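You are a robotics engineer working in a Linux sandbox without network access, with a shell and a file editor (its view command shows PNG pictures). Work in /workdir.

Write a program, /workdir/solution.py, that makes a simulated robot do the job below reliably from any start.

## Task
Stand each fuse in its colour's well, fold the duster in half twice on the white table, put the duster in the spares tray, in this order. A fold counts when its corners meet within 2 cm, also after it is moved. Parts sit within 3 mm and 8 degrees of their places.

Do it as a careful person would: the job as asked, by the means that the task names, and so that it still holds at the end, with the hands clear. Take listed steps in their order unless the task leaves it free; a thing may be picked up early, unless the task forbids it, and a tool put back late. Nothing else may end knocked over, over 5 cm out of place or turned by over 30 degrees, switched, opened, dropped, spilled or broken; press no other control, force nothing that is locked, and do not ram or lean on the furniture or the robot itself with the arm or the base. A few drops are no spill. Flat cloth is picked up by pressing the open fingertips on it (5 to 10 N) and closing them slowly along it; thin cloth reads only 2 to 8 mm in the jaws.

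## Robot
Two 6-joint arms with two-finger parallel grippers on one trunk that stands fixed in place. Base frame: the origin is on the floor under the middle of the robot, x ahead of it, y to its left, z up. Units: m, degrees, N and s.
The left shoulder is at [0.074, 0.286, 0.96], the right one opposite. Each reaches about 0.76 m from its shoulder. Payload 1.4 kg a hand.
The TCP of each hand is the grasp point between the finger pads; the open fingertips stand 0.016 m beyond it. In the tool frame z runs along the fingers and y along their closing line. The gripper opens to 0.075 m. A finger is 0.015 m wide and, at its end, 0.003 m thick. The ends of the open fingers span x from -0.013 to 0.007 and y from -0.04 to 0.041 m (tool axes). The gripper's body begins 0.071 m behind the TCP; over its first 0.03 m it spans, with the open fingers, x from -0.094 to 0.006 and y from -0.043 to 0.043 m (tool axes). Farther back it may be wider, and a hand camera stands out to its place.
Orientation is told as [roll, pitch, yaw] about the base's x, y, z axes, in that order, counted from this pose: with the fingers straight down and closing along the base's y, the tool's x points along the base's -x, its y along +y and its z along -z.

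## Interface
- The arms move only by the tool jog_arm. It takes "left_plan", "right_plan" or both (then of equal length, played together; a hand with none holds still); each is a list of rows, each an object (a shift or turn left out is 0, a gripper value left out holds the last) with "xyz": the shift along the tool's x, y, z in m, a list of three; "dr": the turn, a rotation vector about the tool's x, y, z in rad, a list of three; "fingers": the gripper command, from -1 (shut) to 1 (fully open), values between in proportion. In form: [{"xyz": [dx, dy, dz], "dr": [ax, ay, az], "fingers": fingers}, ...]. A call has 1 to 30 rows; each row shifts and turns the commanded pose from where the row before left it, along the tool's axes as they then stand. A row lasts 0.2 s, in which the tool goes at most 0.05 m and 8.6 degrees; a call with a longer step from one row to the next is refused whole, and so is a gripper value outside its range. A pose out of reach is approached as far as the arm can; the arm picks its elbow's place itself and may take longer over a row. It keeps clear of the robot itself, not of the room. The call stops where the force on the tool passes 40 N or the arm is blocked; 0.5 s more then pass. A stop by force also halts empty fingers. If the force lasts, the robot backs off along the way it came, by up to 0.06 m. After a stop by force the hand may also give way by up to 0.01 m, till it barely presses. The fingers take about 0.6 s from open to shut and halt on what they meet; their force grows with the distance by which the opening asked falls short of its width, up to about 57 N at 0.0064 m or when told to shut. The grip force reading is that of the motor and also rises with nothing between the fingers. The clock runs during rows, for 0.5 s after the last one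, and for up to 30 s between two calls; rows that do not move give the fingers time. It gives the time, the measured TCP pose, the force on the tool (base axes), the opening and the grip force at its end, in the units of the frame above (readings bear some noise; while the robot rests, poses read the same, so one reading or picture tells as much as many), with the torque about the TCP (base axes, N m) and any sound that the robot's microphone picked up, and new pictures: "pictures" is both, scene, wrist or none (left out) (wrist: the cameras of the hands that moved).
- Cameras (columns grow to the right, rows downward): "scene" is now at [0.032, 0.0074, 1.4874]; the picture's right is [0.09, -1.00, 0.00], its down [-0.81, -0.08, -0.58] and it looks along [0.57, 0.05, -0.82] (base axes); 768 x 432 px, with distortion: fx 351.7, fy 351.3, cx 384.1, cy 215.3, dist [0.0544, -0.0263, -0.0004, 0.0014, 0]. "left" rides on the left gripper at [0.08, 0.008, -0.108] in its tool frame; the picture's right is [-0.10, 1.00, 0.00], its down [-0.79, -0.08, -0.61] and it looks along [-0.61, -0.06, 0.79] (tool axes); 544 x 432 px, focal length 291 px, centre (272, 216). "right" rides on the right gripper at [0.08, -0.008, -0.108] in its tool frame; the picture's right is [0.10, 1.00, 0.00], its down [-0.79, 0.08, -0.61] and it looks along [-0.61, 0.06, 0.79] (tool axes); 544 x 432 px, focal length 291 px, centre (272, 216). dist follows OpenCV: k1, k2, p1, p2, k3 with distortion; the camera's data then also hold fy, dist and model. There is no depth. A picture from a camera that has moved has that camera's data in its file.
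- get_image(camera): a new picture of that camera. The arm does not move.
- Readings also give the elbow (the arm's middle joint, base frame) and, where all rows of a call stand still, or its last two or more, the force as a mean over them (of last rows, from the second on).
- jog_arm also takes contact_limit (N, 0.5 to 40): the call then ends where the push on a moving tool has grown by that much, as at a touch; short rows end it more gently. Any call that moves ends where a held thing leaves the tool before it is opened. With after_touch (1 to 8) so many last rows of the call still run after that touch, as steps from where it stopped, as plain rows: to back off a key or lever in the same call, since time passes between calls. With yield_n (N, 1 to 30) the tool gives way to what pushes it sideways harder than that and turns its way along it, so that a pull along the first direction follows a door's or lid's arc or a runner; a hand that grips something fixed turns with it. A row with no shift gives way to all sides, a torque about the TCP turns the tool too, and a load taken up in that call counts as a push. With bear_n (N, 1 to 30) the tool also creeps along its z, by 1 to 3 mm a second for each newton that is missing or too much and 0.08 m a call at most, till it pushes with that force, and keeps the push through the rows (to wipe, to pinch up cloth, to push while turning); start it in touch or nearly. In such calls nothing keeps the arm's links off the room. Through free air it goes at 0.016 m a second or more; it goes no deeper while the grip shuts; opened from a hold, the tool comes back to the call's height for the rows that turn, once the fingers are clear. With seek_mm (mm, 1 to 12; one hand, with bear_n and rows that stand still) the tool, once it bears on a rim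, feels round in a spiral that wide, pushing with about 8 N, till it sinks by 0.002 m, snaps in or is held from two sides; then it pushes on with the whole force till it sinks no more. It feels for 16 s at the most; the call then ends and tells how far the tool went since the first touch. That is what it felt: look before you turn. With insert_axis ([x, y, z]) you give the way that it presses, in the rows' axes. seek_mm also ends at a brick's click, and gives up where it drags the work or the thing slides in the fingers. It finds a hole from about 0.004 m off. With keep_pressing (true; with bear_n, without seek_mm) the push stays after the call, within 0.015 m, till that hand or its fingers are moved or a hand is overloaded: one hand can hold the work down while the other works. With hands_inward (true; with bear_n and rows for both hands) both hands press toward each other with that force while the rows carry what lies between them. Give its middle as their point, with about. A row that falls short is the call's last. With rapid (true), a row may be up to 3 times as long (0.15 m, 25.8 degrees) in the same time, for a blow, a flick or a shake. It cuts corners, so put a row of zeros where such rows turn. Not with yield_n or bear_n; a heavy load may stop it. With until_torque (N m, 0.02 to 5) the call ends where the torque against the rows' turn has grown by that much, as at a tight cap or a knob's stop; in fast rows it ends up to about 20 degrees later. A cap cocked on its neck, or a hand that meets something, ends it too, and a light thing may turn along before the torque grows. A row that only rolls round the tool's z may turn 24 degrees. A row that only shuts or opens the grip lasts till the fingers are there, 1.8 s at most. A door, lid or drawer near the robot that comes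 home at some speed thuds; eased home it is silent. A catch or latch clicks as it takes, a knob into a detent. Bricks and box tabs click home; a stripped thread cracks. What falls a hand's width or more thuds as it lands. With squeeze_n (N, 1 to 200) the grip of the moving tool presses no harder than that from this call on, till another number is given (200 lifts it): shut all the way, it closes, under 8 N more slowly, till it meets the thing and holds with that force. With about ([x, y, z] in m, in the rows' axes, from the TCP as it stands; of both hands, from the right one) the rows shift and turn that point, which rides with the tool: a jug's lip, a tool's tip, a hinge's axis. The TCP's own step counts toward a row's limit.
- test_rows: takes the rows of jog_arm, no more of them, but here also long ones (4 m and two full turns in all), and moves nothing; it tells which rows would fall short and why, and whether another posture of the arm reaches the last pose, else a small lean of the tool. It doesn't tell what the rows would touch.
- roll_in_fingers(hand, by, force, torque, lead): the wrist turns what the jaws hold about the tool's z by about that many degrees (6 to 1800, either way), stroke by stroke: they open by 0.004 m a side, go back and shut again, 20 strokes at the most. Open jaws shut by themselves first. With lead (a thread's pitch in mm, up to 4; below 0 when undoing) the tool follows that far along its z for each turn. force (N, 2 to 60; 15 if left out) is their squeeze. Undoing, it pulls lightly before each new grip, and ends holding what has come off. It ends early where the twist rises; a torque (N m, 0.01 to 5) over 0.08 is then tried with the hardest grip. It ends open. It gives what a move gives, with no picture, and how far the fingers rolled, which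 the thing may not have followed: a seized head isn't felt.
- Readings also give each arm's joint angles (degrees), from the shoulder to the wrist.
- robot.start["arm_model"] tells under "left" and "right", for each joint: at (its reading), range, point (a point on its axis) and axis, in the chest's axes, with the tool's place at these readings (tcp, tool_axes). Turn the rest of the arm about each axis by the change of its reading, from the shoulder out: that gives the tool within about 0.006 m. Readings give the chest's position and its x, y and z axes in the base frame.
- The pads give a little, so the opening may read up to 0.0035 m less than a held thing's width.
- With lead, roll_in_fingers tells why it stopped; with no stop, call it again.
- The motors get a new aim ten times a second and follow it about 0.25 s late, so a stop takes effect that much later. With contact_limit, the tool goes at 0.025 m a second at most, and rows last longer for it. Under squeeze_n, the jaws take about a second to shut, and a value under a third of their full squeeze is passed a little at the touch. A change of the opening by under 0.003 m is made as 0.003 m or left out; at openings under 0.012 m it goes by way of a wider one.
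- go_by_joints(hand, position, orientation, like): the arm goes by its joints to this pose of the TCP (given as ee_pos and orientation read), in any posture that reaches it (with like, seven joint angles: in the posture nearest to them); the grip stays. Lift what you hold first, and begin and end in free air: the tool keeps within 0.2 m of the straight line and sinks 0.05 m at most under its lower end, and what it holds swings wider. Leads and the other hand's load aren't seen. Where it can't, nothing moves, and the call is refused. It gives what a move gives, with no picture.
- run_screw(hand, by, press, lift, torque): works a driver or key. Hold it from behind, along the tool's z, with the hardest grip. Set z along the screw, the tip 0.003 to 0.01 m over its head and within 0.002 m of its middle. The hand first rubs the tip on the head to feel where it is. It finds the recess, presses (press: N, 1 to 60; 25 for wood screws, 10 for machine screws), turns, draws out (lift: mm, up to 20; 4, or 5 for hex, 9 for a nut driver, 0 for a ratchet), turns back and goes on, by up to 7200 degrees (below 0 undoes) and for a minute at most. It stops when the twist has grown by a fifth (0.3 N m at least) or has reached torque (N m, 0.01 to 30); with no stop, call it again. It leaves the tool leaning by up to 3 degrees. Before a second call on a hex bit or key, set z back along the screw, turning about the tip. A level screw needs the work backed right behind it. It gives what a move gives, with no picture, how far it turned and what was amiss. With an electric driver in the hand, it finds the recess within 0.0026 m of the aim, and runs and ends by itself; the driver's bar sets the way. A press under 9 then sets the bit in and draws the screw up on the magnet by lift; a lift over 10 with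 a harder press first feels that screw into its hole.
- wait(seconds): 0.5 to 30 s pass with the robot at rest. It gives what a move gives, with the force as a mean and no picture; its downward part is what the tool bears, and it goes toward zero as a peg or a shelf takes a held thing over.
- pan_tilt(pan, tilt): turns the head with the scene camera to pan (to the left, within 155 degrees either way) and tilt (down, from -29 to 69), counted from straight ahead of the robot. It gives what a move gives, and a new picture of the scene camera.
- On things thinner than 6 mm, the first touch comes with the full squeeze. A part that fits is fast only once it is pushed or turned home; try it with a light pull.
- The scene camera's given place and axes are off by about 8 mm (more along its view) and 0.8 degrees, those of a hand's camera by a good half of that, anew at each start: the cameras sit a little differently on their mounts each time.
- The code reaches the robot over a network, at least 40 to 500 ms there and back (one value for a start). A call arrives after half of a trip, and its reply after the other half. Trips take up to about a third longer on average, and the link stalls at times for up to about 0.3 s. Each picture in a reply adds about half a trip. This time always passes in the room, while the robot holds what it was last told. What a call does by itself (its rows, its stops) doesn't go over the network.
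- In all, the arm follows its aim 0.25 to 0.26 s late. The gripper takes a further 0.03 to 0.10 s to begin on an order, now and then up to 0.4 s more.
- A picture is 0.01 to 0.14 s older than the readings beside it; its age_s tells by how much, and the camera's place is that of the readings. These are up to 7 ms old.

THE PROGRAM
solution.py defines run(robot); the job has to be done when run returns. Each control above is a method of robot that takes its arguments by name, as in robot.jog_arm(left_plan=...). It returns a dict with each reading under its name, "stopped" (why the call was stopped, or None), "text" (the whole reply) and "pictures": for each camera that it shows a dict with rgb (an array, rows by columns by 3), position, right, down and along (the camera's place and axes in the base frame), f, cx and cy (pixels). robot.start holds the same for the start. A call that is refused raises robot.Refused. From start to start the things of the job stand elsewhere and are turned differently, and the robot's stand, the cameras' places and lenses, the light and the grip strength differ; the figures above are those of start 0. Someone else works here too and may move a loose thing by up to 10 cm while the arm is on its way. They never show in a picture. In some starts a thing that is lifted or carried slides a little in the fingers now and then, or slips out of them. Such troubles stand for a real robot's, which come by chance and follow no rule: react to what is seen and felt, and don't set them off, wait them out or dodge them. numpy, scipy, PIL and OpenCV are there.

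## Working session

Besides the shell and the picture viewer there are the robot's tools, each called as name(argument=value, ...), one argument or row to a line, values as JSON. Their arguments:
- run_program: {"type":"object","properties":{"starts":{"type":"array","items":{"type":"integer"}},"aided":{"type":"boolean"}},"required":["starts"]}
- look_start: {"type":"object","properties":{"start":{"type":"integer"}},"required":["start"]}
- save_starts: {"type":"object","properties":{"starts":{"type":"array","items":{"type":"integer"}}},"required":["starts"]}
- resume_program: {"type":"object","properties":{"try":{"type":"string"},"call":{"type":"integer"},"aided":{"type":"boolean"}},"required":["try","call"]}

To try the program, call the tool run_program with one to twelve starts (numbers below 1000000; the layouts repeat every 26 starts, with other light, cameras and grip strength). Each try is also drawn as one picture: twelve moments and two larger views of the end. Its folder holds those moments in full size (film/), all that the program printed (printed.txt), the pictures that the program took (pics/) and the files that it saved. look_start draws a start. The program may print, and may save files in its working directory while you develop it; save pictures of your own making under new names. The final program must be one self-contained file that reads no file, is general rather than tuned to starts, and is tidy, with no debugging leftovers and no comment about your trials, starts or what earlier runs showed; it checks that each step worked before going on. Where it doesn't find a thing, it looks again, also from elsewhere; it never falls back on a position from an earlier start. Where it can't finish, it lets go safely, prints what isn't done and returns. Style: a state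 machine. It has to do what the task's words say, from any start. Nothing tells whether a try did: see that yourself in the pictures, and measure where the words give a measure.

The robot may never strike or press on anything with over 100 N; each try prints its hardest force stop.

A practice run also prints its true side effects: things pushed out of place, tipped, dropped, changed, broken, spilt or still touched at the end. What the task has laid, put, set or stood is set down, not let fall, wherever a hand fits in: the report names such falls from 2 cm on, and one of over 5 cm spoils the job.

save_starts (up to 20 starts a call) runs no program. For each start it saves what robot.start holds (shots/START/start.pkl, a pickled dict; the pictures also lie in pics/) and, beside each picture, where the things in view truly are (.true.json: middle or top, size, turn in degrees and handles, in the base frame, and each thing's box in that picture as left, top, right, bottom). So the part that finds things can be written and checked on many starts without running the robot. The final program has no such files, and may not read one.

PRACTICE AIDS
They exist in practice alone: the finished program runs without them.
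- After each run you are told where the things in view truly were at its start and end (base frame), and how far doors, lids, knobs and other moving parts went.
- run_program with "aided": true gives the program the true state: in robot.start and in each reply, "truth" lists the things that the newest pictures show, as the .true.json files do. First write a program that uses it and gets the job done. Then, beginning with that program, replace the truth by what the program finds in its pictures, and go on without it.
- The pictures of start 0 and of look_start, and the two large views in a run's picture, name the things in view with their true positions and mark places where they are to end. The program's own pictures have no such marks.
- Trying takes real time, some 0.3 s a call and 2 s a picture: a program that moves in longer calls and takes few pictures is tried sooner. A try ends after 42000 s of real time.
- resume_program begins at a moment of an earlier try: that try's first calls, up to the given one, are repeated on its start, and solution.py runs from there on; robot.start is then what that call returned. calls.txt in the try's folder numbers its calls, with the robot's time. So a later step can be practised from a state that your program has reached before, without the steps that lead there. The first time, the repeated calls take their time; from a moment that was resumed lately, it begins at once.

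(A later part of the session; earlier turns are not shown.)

View /tmp/a.png

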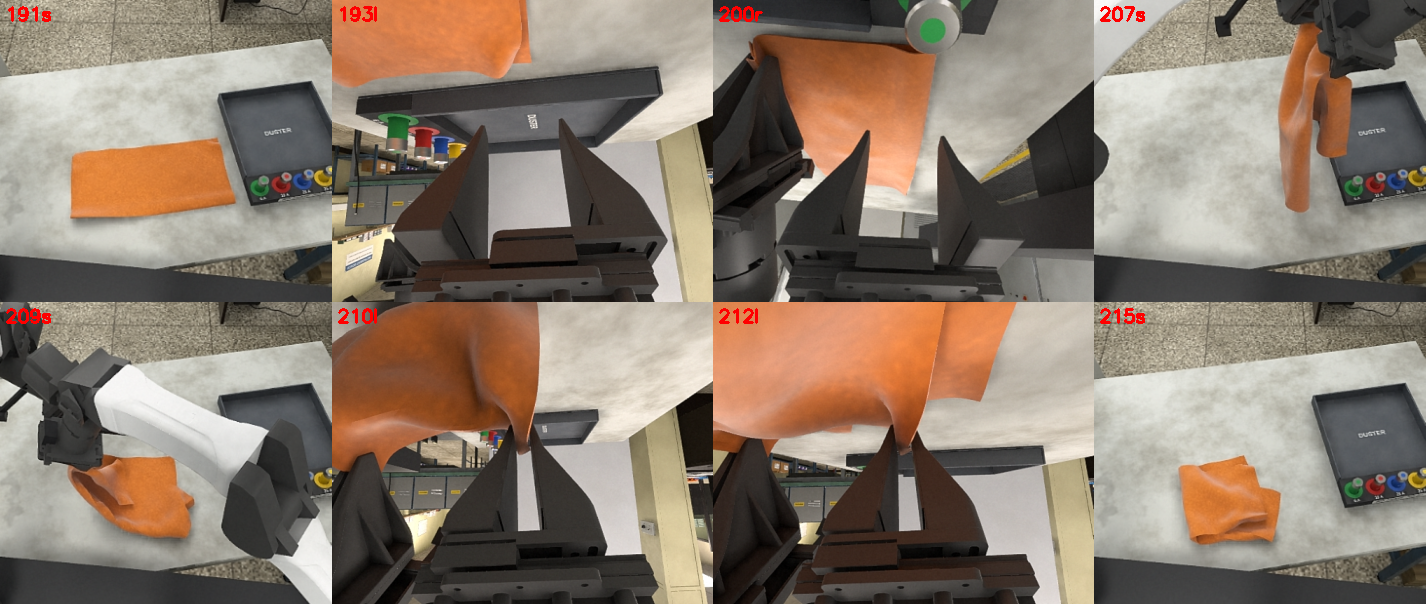

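```bash
cd /workdir && ls && ls dev src runs | head -100
```

```text
dev
pics
runs
shots
solution.py
src
start0
dev:
base0.py
build.py
cal1.py
cal2.py
cal3.py
cal4.py
calls.py
cmp.sh
e1.py
e2.py
e3.py
e4.py
e5.py
lib.py
mock.py
mos.py
off.py
show.sh
t1.py
t2.py
t3.py
t4.py
t5.py
t6.py
t7.py
t8.py
t_held.py
trays.pkl
wrap.py
x0.py
x1.py
x10.py
x2.py
x3.py
x4.py
x5.py
x6.py
x7.py
x8.py
x9.py

runs:
002_start1
004_start0
005_start4
006_start4
007_start4
008_start10
008_start4
009_start1
009_start10
009_start13
009_start20
009_start4
009_start7
010_start0
010_start1
010_start13
010_start4
011_start0
011_start1
011_start13
011_start4
012_start10
012_start13
012_start2
012_start20
012_start23
012_start3
012_start5
012_start7
013_start10
013_start2
013_start23
013_start5
014_start10
015_start10
016_start10
017_start10
018_start10
019_start10
020_start10
021_start10
022_start10
023_start10
024_start10
025_start10
026_start10
027_start10
028_start10
029_start10
030_start10

src:
a_geom.py
b_vision.py
c_rig.py
d_cloth_vision.py
e_job.py
```

```bash
cd /workdir && cat src/a_geom.py src/c_rig.py
```

```text
"""Stand the fuses in their wells, fold the duster twice and lay it in the spares tray.

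The job is a state machine (class Job, at the end). Both arms and all three cameras are first
calibrated against the coloured rings of the wells, so that everything afterwards is measured
and commanded in one frame, which is the base frame as far as it can be told.
"""
import collections
import copy
import itertools

import cv2
import numpy as np
from scipy import ndimage
from scipy.spatial.transform import Rotation

HANDS = ('left', 'right')
COLOURS = ('green', 'red', 'blue', 'yellow', 'white')
UP = np.array([0.0, 0.0, 1.0])

# The robot (m).
ARM_BASE = {'left': np.array([0.06, 0.3, 0.96]), 'right': np.array([0.06, -0.3, 0.96])}
SHOULDER_OFFSET, UPPER_ARM, FOREARM, WRIST_LINK = 0.02, 0.264, 0.2523, 0.0735
ELBOW_STRAIGHT = 13.76                        # the elbow's reading when the arm is straight
WRIST_IN_TOOL = np.array([-0.044, 0.0, -0.167])
CAMERA_IN_TOOL = np.array([0.08, 0.0, -0.108])
FINGER_END = 0.016                            # from the TCP to the fingertips
OPEN_APEXES = np.array([[0.0046, -0.0398, 0.0158], [0.0046, 0.0398, 0.0158]])  # as the camera sees
FULL_OPENING = 0.075
STAND_FRONT, STAND_TOP = 0.175, 0.92          # the plate that carries the arms

# The things (m).
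FUSE_LENGTH, FUSE_CAP, FUSE_BEVEL = 0.058, 0.014, 0.0003
FUSE_RADIUS, FUSE_BODY, FUSE_DOT = 0.011, 0.0108, 0.005     # radii of caps, body and coloured dot
RING_RADIUS, WELL_RADIUS, WELL_PITCH = 0.0211, 0.012, 0.051
WELL_TOP, WELL_FLOOR = 0.0222, 0.004          # over the table
TRAY_FRONT, TRAY_BACK, TRAY_HALF_WIDTH, TRAY_HEIGHT = -0.033, 0.287, 0.128, 0.03  # from the wells
TRAY_BAY = 0.158                              # from the wells to the middle of the duster's bay


class Trouble(Exception):
    """A step that cannot be finished."""


# ---------------------------------------------------------------------------------- geometry

def unit(v):
    v = np.asarray(v, float)
    return v / max(np.linalg.norm(v), 1e-12)


def flat(v):
    return np.asarray(v, float) * [1, 1, 0]


def gap(a, b):
    """The level distance between two points."""
    return float(np.linalg.norm(flat(a) - flat(b)))


def at_level(p, z):
    return np.array([p[0], p[1], z])


def toward(degrees):
    return np.array([np.cos(np.radians(degrees)), np.sin(np.radians(degrees)), 0.0])


def heading(v):
    return float(np.degrees(np.arctan2(v[1], v[0])))


def wrapped(degrees, period=360):
    return (degrees + period / 2) % period - period / 2


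def turn(vector):
    return Rotation.from_rotvec(vector).as_matrix()


def turn_between(start, end):
    """The rotation vector, in base axes, that takes one set of axes to another."""
    return Rotation.from_matrix(end @ start.T).as_rotvec()


def axes_of(roll, pitch, yaw):
    return Rotation.from_euler('xyz', [roll, pitch, yaw], degrees=True).as_matrix() * [-1, 1, -1]


def tool(yaw, lean=0.0, bearing=None):
    """Tool axes, fingers down and turned by yaw, then leaned to point toward the bearing."""
    bearing = yaw if bearing is None else bearing
    return turn(-np.radians(lean) * toward(bearing + 90)) @ axes_of(0, 0, yaw)


def posture(hand, position, axes):
    """Joint angles (degrees), joint axes and points on them for a TCP pose."""
    wrist = position + axes @ WRIST_IN_TOOL
    out = unit(flat(wrist - ARM_BASE[hand]))
    side = np.cross(UP, out)
    link = unit(axes[:, 2] - side * (axes[:, 2] @ side))
    shoulder = ARM_BASE[hand] + SHOULDER_OFFSET * out
    knuckle = wrist - WRIST_LINK * link
    span = knuckle - shoulder
    cosine = (span @ span - UPPER_ARM ** 2 - FOREARM ** 2) / (2 * UPPER_ARM * FOREARM)
    bend = np.arccos(np.clip(cosine, -1, 1))
    lift = np.arctan2(span @ out, span[2]) - np.arctan2(FOREARM * np.sin(bend),
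                                                       UPPER_ARM + FOREARM * np.cos(bend))
    elbow = shoulder + UPPER_ARM * (np.sin(lift) * out + np.cos(lift) * UP)
    pitch = np.arctan2(link @ out, link[2]) % (2 * np.pi) - lift - bend
    across = np.cross(side, link)
    roll = np.arctan2(np.cross(across, axes[:, 0]) @ axes[:, 2], across @ axes[:, 0])
    angles = np.degrees([np.arctan2(out[1], out[0]), lift, bend, pitch,
                         np.arcsin(axes[:, 2] @ side), roll])
    angles[2:4] += [ELBOW_STRAIGHT, -ELBOW_STRAIGHT]
    return (angles, np.array([UP, side, side, side, -across, axes[:, 2]]),
            np.array([ARM_BASE[hand], shoulder, elbow, knuckle, wrist, wrist]))


def reachable(hand, position, axes, elbow=38):
    """Whether the arm takes this pose with its joints off their ends, and clear of its stand."""
    q = posture(hand, position, axes)[0]
    if not (q[1] < 110 and elbow < q[2] < 166 and abs(q[3]) < 83 and abs(q[4]) < 75
            and abs(q[5]) < 112):
        return False
    body = [CAMERA_IN_TOOL] + [[x, y, -0.085] for x in (-0.075, -0.01) for y in (-0.04, 0.04)]
    points = position + np.array(body) @ axes.T
    return bool(np.all((points[:, 0] > STAND_FRONT + 0.03) | (points[:, 2] > STAND_TOP + 0.03)))


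def least_lean(hand, position, yaw, bearing=None, first=0, last=80):
    """The most upright tool axes with which the hand gets there, or None."""
    for lean in range(first, last + 1, 2):
        if reachable(hand, position, tool(yaw, lean, bearing)):
            return tool(yaw, lean, bearing)
    return None


class View:
    """A picture with its camera's pose and lens."""

    def __init__(self, picture):
        self.rgb, self.edges = picture['rgb'], None
        self.position = np.array(picture['position'], float)
        u, _, vt = np.linalg.svd(np.array([picture[k] for k in ('right', 'down', 'along')]).T)
        self.axes = u @ vt
        self.focal = np.array([picture['f'], picture.get('fy', picture['f'])])
        self.centre = np.array([picture['cx'], picture['cy']]) - 0.5
        self.dist = np.array(picture.get('dist', np.zeros(5)), float)

    def moved(self, shift, rotation, pivot=None):
        pivot = self.position if pivot is None else pivot
        other, matrix = copy.copy(self), turn(rotation)
        other.position = pivot + shift + matrix @ (self.position - pivot)
        other.axes = matrix @ self.axes
        return other

    def distorted(self, n):
        k1, k2, p1, p2, k3 = self.dist
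        x, y = n[..., 0], n[..., 1]
        r2 = np.minimum(x * x + y * y, 2.0)
        gain = 1 + r2 * (k1 + r2 * (k2 + r2 * k3))
        return np.stack([x * gain + 2 * p1 * x * y + p2 * (r2 + 2 * x * x),
                         y * gain + 2 * p2 * x * y + p1 * (r2 + 2 * y * y)], -1)

    def project(self, points):
        local = (np.asarray(points) - self.position) @ self.axes
        n = local[..., :2] / np.maximum(local[..., 2:], 1e-3)
        return (self.distorted(n) if self.dist.any() else n) * self.focal + self.centre

    def rays(self, pixels):
        n = seen = (np.asarray(pixels, float) - self.centre) / self.focal
        for _ in range(5 if self.dist.any() else 0):
            n = n + seen - self.distorted(n)
        return np.concatenate([n, np.ones_like(n[..., :1])], -1) @ self.axes.T

    def on_level(self, pixels, z):
        rays = self.rays(pixels)
        return self.position + rays * (z - self.position[2]) / np.minimum(rays[..., 2:], -1e-3)

    def shows(self, points, margin=0):
        pixels, size = self.project(points), np.array(self.rgb.shape[1::-1])
        return np.all((pixels >= margin) & (pixels <= size - 1 - margin), -1)

    def sample(self, points, image=None):
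        """The picture's values (or those of an image of its size) at some points in space."""
        pixels = self.project(points).astype(np.float32)
        grid = pixels.reshape(1, -1, 2) if pixels.ndim < 3 else pixels
        values = cv2.remap(self.rgb if image is None else image, grid, None, cv2.INTER_LINEAR,
                           borderMode=cv2.BORDER_REPLICATE)
        return values.reshape(pixels.shape[:-1] + values.shape[2:])


class Plan:
    """A level grid of points, onto which pictures are laid to be seen from straight above."""

    def __init__(self, middle, half, cell):
        self.cell, self.origin = cell, np.asarray(middle, float) - [half, half, 0]
        steps = np.arange(int(round(2 * half / cell)) + 1)
        self.points = self.point(np.stack(np.meshgrid(steps, steps), -1))

    def point(self, cells):
        cells = np.asarray(cells, float)
        return self.origin + self.cell * np.concatenate([cells, 0 * cells[..., :1]], -1)

    def cells(self, points):
        return (np.asarray(points) - self.origin)[..., :2] / self.cell


class Tray:
    """The spares tray, placed by its middle well; its depth runs away from the wells."""

    def __init__(self, origin, yaw, order):
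        self.origin, self.yaw, self.order = np.asarray(origin, float), float(yaw), list(order)
        self.table = self.origin[2] - WELL_TOP

    def point(self, depth, left, height=0.0):
        return (self.origin + depth * toward(self.yaw) + left * toward(self.yaw + 90)
                + (height - WELL_TOP) * UP)

    def local(self, points):
        offset = np.asarray(points) - self.origin
        return offset @ toward(self.yaw), offset @ toward(self.yaw + 90)

    def well(self, colour):
        return self.point(0, WELL_PITCH * (2 - self.order.index(colour)), WELL_TOP)

    def clearance(self, points):
        """How far points lie outside the tray's outline (below zero: inside)."""
        depth, left = self.local(points)
        return np.maximum(np.maximum(TRAY_FRONT - depth, depth - TRAY_BACK),
                          np.abs(left) - TRAY_HALF_WIDTH)


# ------------------------------------------------------------------------------------ the robot

class ArmModel:
    """Where a hand and its camera truly are, given what the motors read.

    The errors are the six joints' offsets, and the camera's shift and turn on its mount."""
    SPREAD = np.array([0.012] * 3 + [0.03, 0.03, 0.035] + [0.004] * 3 + [0.006] * 3)
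    SAG = np.array([0, 0.018, 0.022, 0.03, 0, 0])     # rad per kg m of load on a joint

    def __init__(self, hand, errors=np.zeros(12)):
        self.hand, self.errors = hand, errors

    def levers(self, position, axes):
        """What each joint's turn does to the tool, and how far each joint sags."""
        _, joints, points = posture(self.hand, position, axes)
        masses = ((0.9, points[2], 2), (0.7, points[3], 3), (0.9, points[4] + 0.06 * axes[:, 2], 6))
        load = sum(mass * (np.cross(place - points, -UP) * joints).sum(1) * (np.arange(6) < after)
                   for mass, place, after in masses)
        return np.cross(joints, position - points), joints, self.SAG * load

    def correction(self, levers):
        shifts, turns, sag = levers
        return (self.errors[:6] + sag) @ shifts, (self.errors[:6] + sag) @ turns

    def true_pose(self, position, axes):
        shift, rotation = self.correction(self.levers(position, axes))
        return position + shift, turn(rotation) @ axes

    def reading_for(self, position, axes):
        reading = position, axes
        for _ in range(2):
            shift, rotation = self.correction(self.levers(*reading))
            reading = position - shift, turn(-rotation) @ axes
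        return reading

    def mounted(self, view, axes):
        return view.moved(axes @ self.errors[6:9], axes @ self.errors[9:])

    def true_view(self, view, position, axes, levers=None):
        levers = self.levers(position, axes) if levers is None else levers
        return self.mounted(view, axes).moved(*self.correction(levers), position)


def calibrate(shots, tips, scene, tray):
    """Fit both arms' errors, the scene camera's and the tray's place to views of the rings.

    shots: (hand, view, TCP as read, axes as read, rings); tips: for each hand, one of its shots
    with the pixels of its open fingertips; scene: (view, rings). Gives the arms' models, the
    scene camera's errors, the tray, and the misfit that is left in the worst view, in pixels."""
    spread = np.concatenate([ArmModel.SPREAD, ArmModel.SPREAD, [0.008] * 3, [0.012] * 3,
                             [0.1, 0.1, 0.1, 10]])
    levers = [ArmModel(hand).levers(position, axes) for hand, _, position, axes, _ in shots]

    def unpack(x):
        return ({'left': ArmModel('left', x[:12]), 'right': ArmModel('right', x[12:24])}, x[24:30],
                Tray(tray.origin + x[30:33], tray.yaw + x[33], tray.order))

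    def misfits(x):
        models, head, placed = unpack(x)
        parts = [ring_misfit(models[hand].true_view(view, position, axes, lever), rings, placed)
                 for (hand, view, position, axes, rings), lever in zip(shots, levers)]
        parts.append(ring_misfit(scene[0].moved(head[:3], head[3:]), scene[1], placed))
        for hand, (view, position, axes, pixels) in tips.items():
            seen = models[hand].mounted(view, axes).project(position + OPEN_APEXES @ axes.T)
            parts.append(3 * (seen - pixels).ravel())
        return parts

    x = np.zeros(len(spread))
    for scale, rounds in ((100, 3), (8, 2), (1.5, 4)):
        x = robust_fit(lambda x: np.concatenate([*misfits(x), x / spread]), x, spread, scale, rounds)
    return *unpack(x), max(np.abs(part).mean() for part in misfits(x)[:len(shots)])


class Rig:
    """The robot, moved and read in the calibrated frame.

    Friction holds each joint back from its command by up to its play. The rig keeps count of this
    slack and takes it up wherever a joint has to turn round."""
    PLAY = np.radians([0.2, 0.75, 0.58, 0.6, 0.35, 0.35])

    def __init__(self, robot):
        self.robot, self.reply = robot, robot.start
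        self.models = {hand: ArmModel(hand) for hand in HANDS}
        self.head_errors = np.zeros(6)
        self.aim = {hand: (self.reading(hand), np.zeros(6)) for hand in HANDS}

    def reading(self, hand):
        return np.array(self.reply[hand + '_ee_pos']), axes_of(*self.reply[hand + '_orientation'])

    def pose(self, hand):
        return self.models[hand].true_pose(*self.reading(hand))

    def opening(self, hand):
        return self.reply[hand + '_grip_width']

    def picture(self, camera):
        """A new picture, with the camera's place as the robot tells it."""
        reply = self.robot.get_image(camera=camera)
        self.reply = {**self.reply, **reply}
        return View(reply['pictures'][camera])

    def look(self, camera):
        view = self.picture(camera)
        if camera == 'scene':
            return view.moved(self.head_errors[:3], self.head_errors[3:])
        return self.models[camera].true_view(view, *self.reading(camera))

    def jog(self, plans, **options):
        """Play rows; tells whether all of them ran."""
        for first in range(0, len(next(iter(plans.values()))), 30):
            rows = {hand + '_plan': plan[first:first + 30] for hand, plan in plans.items()}
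            self.reply = self.robot.jog_arm(**rows, **options)
            cut = bool(self.reply['stopped']) or 'out of reach' in self.reply['text']
            if cut or 'bear_n' in options:
                self.aim.update({hand: (self.reading(hand), np.zeros(6)) for hand in plans})
            if cut:
                return False
        return True

    def rows(self, hand, poses):
        """The rows that lead a hand through poses (as read), from the first of them on."""
        angles = np.radians([posture(hand, *pose)[0] for pose in poses])
        aim, slack = self.aim[hand]
        slack = np.clip(slack + np.radians(posture(hand, *aim)[0]) - angles[0], -self.PLAY, self.PLAY)
        rows, sent = [], None
        for pose, change in zip(poses, np.diff(angles, axis=0, prepend=angles[:1])):
            slack = np.clip(slack + np.clip(8 * change, -self.PLAY, self.PLAY), -self.PLAY, self.PLAY)
            command = jointed(hand, *pose, slack)
            if sent:
                rows.append({'xyz': ((command[0] - sent[0]) @ sent[1]).tolist(),
                             'dr': (turn_between(sent[1], command[1]) @ sent[1]).tolist()})
            sent = command
        self.aim[hand] = poses[-1], slack
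        return rows

    def move(self, routes, step=0.034, opening=None, onward=False, **options):
        """Lead hands through poses, leg by leg together; tells whether they got through.

        A move starts from where a hand is, which takes out what it missed by; or, onward, from
        where it was last sent, which keeps the pull or push that it has."""
        paths = {hand: [self.aim[hand][0] if onward else self.reading(hand)] for hand in routes}
        for leg in zip(*routes.values()):
            ways = {}
            for hand, pose in zip(routes, leg):
                start, goal = paths[hand][-1], self.models[hand].reading_for(*pose)
                ways[hand] = start, goal[0] - start[0], turn_between(start[1], goal[1])
            count = 1 + int(max(max(np.linalg.norm(shift) / step, np.linalg.norm(rotation) / 0.11)
                                for _, shift, rotation in ways.values()))
            for hand, (start, shift, rotation) in ways.items():
                paths[hand] += [(start[0] + share * shift, turn(share * rotation) @ start[1])
                                for share in np.arange(1, count + 1) / count]
        plans = {hand: self.rows(hand, path) for hand, path in paths.items()}
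        if opening is not None:
            for plan in plans.values():
                plan[0]['fingers'] = fingers(opening)
        return self.jog(plans, **options)

    def shift(self, hand, by, **options):
        position, axes = self.pose(hand)
        return self.move({hand: [(position + by, axes)]}, **options)

    def arrive(self, goals, within=0.002, passes=3):
        """Lower hands onto poses; tells whether they are now that near.

        Every joint comes from the side that it would go on from, so that a hand stays true
        further down. A hand that misses comes again, with the miss taken off."""
        for _ in range(passes):
            routes = {}
            for hand, goal in goals.items():
                shifts, turns, _ = self.models[hand].levers(*goal)
                rates = np.linalg.solve(np.hstack([shifts, turns]).T, [*-UP, 0, 0, 0])
                routes[hand] = [jointed(hand, *goal, np.where(rates < -0.1, 2, -2) * self.PLAY), goal]
            if not self.move(routes, step=0.006):
                return False
            misses = {hand: self.pose(hand)[0] - goal[0] for hand, goal in goals.items()}
            note('   arrive', {hand: 1e3 * miss for hand, miss in misses.items()},
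                 [np.degrees(turn_between(self.pose(h)[1], goals[h][1])).round(1) for h in goals])
            goals = {hand: goal for hand, goal in goals.items()
                     if np.linalg.norm(misses[hand] * [1, 1, 0.4]) > within
                     or np.linalg.norm(turn_between(self.pose(hand)[1], goal[1])) > 0.02}
            if not goals:
                return True
        return False

    def route(self, hand, position, axes, level):
        """Poses that lead up to a level, across, and down to a pose, all within reach."""
        start, first = self.pose(hand)
        rotation = turn_between(first, axes)
        count = 1 + int(max(gap(start, position) / 0.06, np.linalg.norm(rotation) / 0.3))
        way = []
        for share in np.linspace(0, 1, count + 1):
            point = start + share * (position - start)
            way.append(within_reach(hand, at_level(point, max(point[2], level)),
                                    turn(share * rotation) @ first))
        if start[2] > level - 0.01:
            way.pop(0)
        if position[2] >= level:
            way.pop()
        return way + [(position, axes)]

    def travel(self, goals, level, **options):
        """Take hands to poses through free air, no lower on the way than a level."""
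        routes = {hand: self.route(hand, *goal, level) for hand, goal in goals.items()}
        legs = max(len(route) for route in routes.values())
        return self.move({hand: route + route[-1:] * (legs - len(route))
                          for hand, route in routes.items()}, **options)

    def grip(self, hands, opening, **options):
        self.jog({hand: [{'fingers': fingers(opening)}] for hand in hands}, **options)


def jointed(hand, position, axes, changes):
    """A pose after small changes (rad) of the joints."""
    _, joints, points = posture(hand, position, axes)
    return position + changes @ np.cross(joints, position - points), turn(changes @ joints) @ axes


def fingers(opening):
    return float(np.clip(2 * opening / FULL_OPENING - 1, -1, 1))


def within_reach(hand, position, axes):
    """This pose, or else the nearest one within reach that is leaned outward or lies higher."""
    side = np.cross(unit(flat(position - ARM_BASE[hand])), UP)
    options = sorted(itertools.product(range(0, 61, 4), (0, 0.02, 0.04, 0.06, 0.08)),
                     key=lambda option: option[0] + 300 * option[1])
    for lean, rise in options:
        pose = position + rise * UP, turn(np.radians(lean) * side) @ axes
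        if reachable(hand, *pose, elbow=30):
            return pose
    return position, axes


def viewpoint(hand, target, axes, distance, lowest, slant=17):
    """A pose, near these axes, whose camera sees a target at a slant (degrees) to the fingers."""
    sight = CAMERA_IN_TOOL + distance * toward(90 + slant)[[0, 2, 1]]
    side = np.cross(unit(flat(target - ARM_BASE[hand])), UP)
    for lean in sorted(range(-12, 70, 3), key=abs):
        leaned = turn(np.radians(lean) * side) @ axes
        position = target - leaned @ sight
        position[2] = max(position[2], lowest)
        if reachable(hand, position, leaned):
            return position, leaned
    return None
```

```bash
cd /workdir && cat dev/x0.py dev/x1.py dev/x2.py dev/x4.py
```

```text
DUSTER = 0.36
PINCH_TIP = np.array([0.002, 0, FINGER_END])
def tip_pose(point, axes): return point - axes @ PINCH_TIP, axes
def tip_of(self, hand):
    p, a = self.rig.pose(hand); return p + a @ PINCH_TIP
def truth(self, tag=''):
    t = TRUTH.get('duster')
    if t: note('TRUTH', tag, np.array(t['own_corners']), t.get('lies_open'), t.get('top_z'), {k: v for k, v in t.items() if k not in ('name','centre','corners','own_corners','lies_open','top_z','box')})
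def status(self, tag, hands=HANDS):
    for h in hands: note('  ', tag, h, 1e3 * (tip_of(self, h) - self.level(0) * UP), 'w', self.rig.opening(h), self.rig.reply[h + '_gripper_force'], 'F', self.rig.reply[h + '_wrist_force'])
def pinch_axes(hand, point, wanted, period=180):
    best = []
    for yaw in range(-100, 101, 5):
        for lean in range(0, 43, 2):
            axes = tool(yaw, lean)
            if all(reachable(hand, *tip_pose(point + rise * UP, axes), elbow=32) for rise in (0, 0.03)):
                best.append((lean + 0.4 * abs(wrapped(yaw - wanted, period)) + 0.02 * abs(yaw), yaw, lean)); break
    _, yaw, lean = min(best); note('  axes', hand, yaw, lean, 'wanted', wanted)
    return tool(yaw, lean)
def near_corner(self, view, corner, reach=0.04):
    found = [c for c in Outline(view, corner.tip, 0.12, 0.001).corners(0.025) if gap(c.tip, corner.tip) < reach and abs(wrapped(c.bearing - corner.bearing)) < 35]
    if found: note('  corner', found[0].tip, found[0].bearing, found[0].plainness, 'moved', 1e3 * (found[0].tip - corner.tip))
    else: note('  corner not found')
    return found[0] if found else corner
STIFFNESS = np.array([80, 80, 80, 40, 10, 10.0])
def pressed(hand, point, axes, force):
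    position, _ = tip_pose(point, axes)
    _, joints, points = posture(hand, position, axes)
    return jointed(hand, position, axes, np.cross(joints, point - points) @ (-force * UP) / STIFFNESS)
def press_close(self, points, axes, opening, force=7, stepw=0.005):
    rig = self.rig
    rig.move({h: [tip_pose(p, axes[h]), pressed(h, p, axes[h], force)] for h, p in points.items()}, step=0.006, onward=True)
    status(self, 'pressed', points)
    rig.jog({h: [{'fingers': fingers(w)} for w in [*np.arange(opening - stepw, 0.007, -stepw), 0]] for h in points})
    for h in points:
        if rig.reply[h + '_gripper_force'] < 30: status(self, 'weak', [h]); rig.grip([h], 0)
    status(self, 'closed', points)
    note('   tilt', [np.degrees(np.arcsin(rig.pose(h)[1][2, 1])) for h in points])
def pinch(self, corners, depth, opening, wanted=None, period=90, force=7, pics=True, tilt=0):
    rig = self.rig
    axes = {h: pinch_axes(h, c.inside(depth), wanted[h] if wanted else c.bearing, period) for h, c in corners.items()}
    axes = {h: turn(np.radians(tilt) * toward(c.bearing + 90)) @ axes[h] for h, c in corners.items()}
    rig.travel({h: within_reach(h, *tip_pose(c.inside(depth) + 0.06 * UP, axes[h])) for h, c in corners.items()}, self.level(0.12), opening=opening)
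    corners = {h: near_corner(self, rig.look(h), c) for h, c in corners.items()}
    points = {h: c.inside(depth) for h, c in corners.items()}
    goals = {h: tip_pose(p + 0.014 * UP, axes[h]) for h, p in points.items()}
    rig.move({h: [g] for h, g in goals.items()}, step=0.015)
    rig.arrive(goals, passes=1)
    for h, p in points.items(): note('  aim', h, 1e3 * p)
    press_close(self, points, axes, opening, force)
    rig.move({h: [within_reach(h, *tip_pose(p + 0.025 * UP, axes[h]))] for h, p in points.items()}, step=0.012, onward=True)
    status(self, 'lifted', list(corners))
    for h in corners:
        if pics: rig.look(h)
    return {h for h in corners if rig.opening(h) > 0.0012}
def spot(self, depth, side, height):
    return self.bench[0] + depth * toward(self.bench[1]) + side * toward(self.bench[1] + 90) + height * UP
def set_bench(self):
    yaw = self.tray.yaw / 2
    for depth in np.arange(-0.1, 0.2, 0.01):
        origin = self.tray.point(depth, 0.37)
        ends = origin + np.outer([-0.18, 0.18], toward(yaw + 90))
        if ends[:, 0].min() > 0.31 and self.tray.local(ends)[0].min() > -0.095: break
    self.bench = origin, yaw; note('bench', origin, yaw)
def both(self, points, half, yaws, **kw):
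    routes = {h: [within_reach(h, *tip_pose(spot(self, d, s * (p[2] if len(p) > 2 else half), z), tool(yaws[h]))) for p in points for d, z in [p[:2]]] for h, s in zip(HANDS, (1, -1))}
    ok = self.rig.move(routes, **kw); status(self, 'moved'); return ok
def still(self, n, hands=HANDS): self.rig.jog({h: [{}] * n for h in hands})
def ramp(a, b, n): return [tuple(p) for p in np.linspace(a, b, n + 1)[1:]]
def yaw_of(axes): return heading(np.cross(axes[:, 1], UP))
def survey_duster(self):
    rig = self.rig; self.park(); set_bench(self)
    cs = Outline(rig.look('scene'), self.tray.point(0.1, 0.45)).corners()[:2]; truth(self)
    cs = dict(zip(HANDS, sorted(cs, key=lambda c: -c.tip[1])))
    for depth, opening in ((0.024, 0.05), (0.04, 0.05), (0.016, 0.04), (0.02, 0.06)):
        note('variant', depth, opening)
        for h in pinch(self, cs, depth, opening): del cs[h]
        if not cs: break
    else: return None
    return self.spread
def spread(self):
    rig = self.rig
    yaws = {h: yaw_of(rig.pose(h)[1]) for h in HANDS}
    both(self, [(0.14, 0.16, 0.13), (0.06, 0.30, 0.15), (0.02, 0.39, 0.16)], 0, yaws, step=0.03)
    still(self, 4); rig.look('scene'); truth(self, 'hang')
    both(self, ramp((0.02, 0.39), (0.0, 0.35), 1) + ramp((0, 0.35), (0.26, 0.09), 5) + [(0.27, 0.025)], 0.16, yaws, step=0.02)
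    rig.look('scene'); truth(self, 'laid')
    rig.grip(HANDS, 0.04)
    rig.move({h: [within_reach(h, rig.pose(h)[0] + 0.07 * UP, rig.pose(h)[1])] for h in HANDS})
    self.park(); rig.look('scene'); truth(self, 'free')
    return self.regrasp
def regrasp(self): return None
Job.survey_duster, Job.spread, Job.regrasp = survey_duster, spread, regrasp
def spread(self):
    rig = self.rig
    b = self.bench[1]
    yaws = {'left': yaw_of(rig.pose('left')[1]) + (45 + b - 82.6), 'right': min(125, yaw_of(rig.pose('right')[1]) + (-45 + b + 145.7))}
    note('yaws', yaws)
    mid = {h: (yaws[h] + yaw_of(rig.pose(h)[1])) / 2 for h in HANDS}
    both(self, [(0.16, 0.16, 0.13)], 0, mid, step=0.03)
    both(self, [(0.18, 0.30, 0.15), (0.2, 0.39, 0.16)], 0, yaws, step=0.03)
    still(self, 4); rig.look('scene'); rig.look('left'); rig.look('right'); truth(self, 'hang')
    self.yaws = yaws
    return self.lay
def lay(self):
    rig, yaws = self.rig, self.yaws
    both(self, ramp((0.2, 0.39), (0.19, 0.35), 1) + ramp((0.19, 0.35), (-0.03, 0.16), 5), 0.16, yaws, step=0.02)
    rig.look('scene'); rig.look('left'); rig.look('right'); truth(self, 'laid')
    return self.fold
def fold(self):
    return None
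Job.spread, Job.lay, Job.fold = spread, lay, fold
SIDE = {'left': 1, 'right': -1}
def fold(self):
    rig = self.rig
    both(self, [(-0.04, 0.08), (-0.03, 0.02)], 0.16, self.yaws, step=0.02)
    rig.grip(HANDS, 0.04)
    rig.move({h: [within_reach(h, rig.pose(h)[0] + 0.08 * UP, rig.pose(h)[1])] for h in HANDS})
    self.park()
    return self.regrasp
def regrasp(self):
    rig = self.rig; b = self.bench[1]
    cs = Outline(rig.look('scene'), self.tray.point(0.1, 0.45)).corners(); truth(self)
    cs = {h: next(c for c in cs if abs(wrapped(c.bearing - b - 45 * SIDE[h])) < 30) for h in HANDS}
    note([(c.tip, c.bearing, c.plainness) for c in cs.values()])
    held = pinch(self, cs, 0.018, 0.05, {h: c.bearing + 90 for h, c in cs.items()}, 180, force=4, pics=False, tilt=3)
    self.yaws = {h: yaw_of(rig.pose(h)[1]) + b + 45 * SIDE[h] - cs[h].bearing for h in HANDS}
    return self.lay2 if len(held) == 2 else None
def lay2(self):
    rig, yaws = self.rig, self.yaws
    both(self, [(0.12, 0.14), (0.15, 0.28), (0.19, 0.375)], 0.155, yaws, step=0.03)
    still(self, 4); rig.look('scene'); truth(self, 'hang')
    both(self, [(0.18, 0.335)] + ramp((0.18, 0.335), (-0.07, 0.12), 5), 0.155, yaws, step=0.02)
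    return self.fold2
def fold2(self):
    rig, yaws = self.rig, self.yaws
    free = {}
    for h in HANDS:
        cs = Outline(rig.look(h), spot(self, 0.13, 0.18 * SIDE[h], 0), 0.2, 0.001).corners()
        free[h] = next(c for c in cs if abs(wrapped(c.bearing - self.bench[1] - 45 * SIDE[h])) < 30); note('free', h, free[h].tip, free[h].bearing, free[h].plainness)
    truth(self, 'laid')
    b = heading(free['left'].tip - free['right'].tip) - 90
    def landing(h): return free[h].tip - 0.024 * toward(b + 45 * SIDE[h]) + 0.003 * UP
    axes = {h: within_reach(h, *tip_pose(landing(h), tool(b - 45 * SIDE[h])))[1] for h in HANDS}
    routes = {}
    for h in HANDS:
        hinge = landing(h) - 0.168 * toward(b) - 0.01 * SIDE[h] * toward(b + 90)
        routes[h] = [within_reach(h, *tip_pose(hinge + r * (np.cos(a) * toward(b) + np.sin(a) * UP), axes[h])) for a, r in zip(np.radians([90, 70, 50, 30, 12]), (0.15, 0.15, 0.152, 0.155, 0.16))]
    rig.move(routes, step=0.015); status(self, 'over')
    for h in HANDS: free[h] = near_corner(self, rig.look(h), free[h])
    rig.look('scene'); truth(self, 'over')
    points = {h: landing(h) for h in HANDS}
    rig.move({h: [tip_pose(points[h] + 0.012 * UP, axes[h])] for h in HANDS}, step=0.006); status(self, 'aimed'); note(points)
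    release(self, points, axes, force=1)
    self.park(); rig.look('scene'); truth(self, 'free')
    return self.second
Job.fold, Job.regrasp, Job.lay2, Job.fold2 = fold, regrasp, lay2, fold2
```

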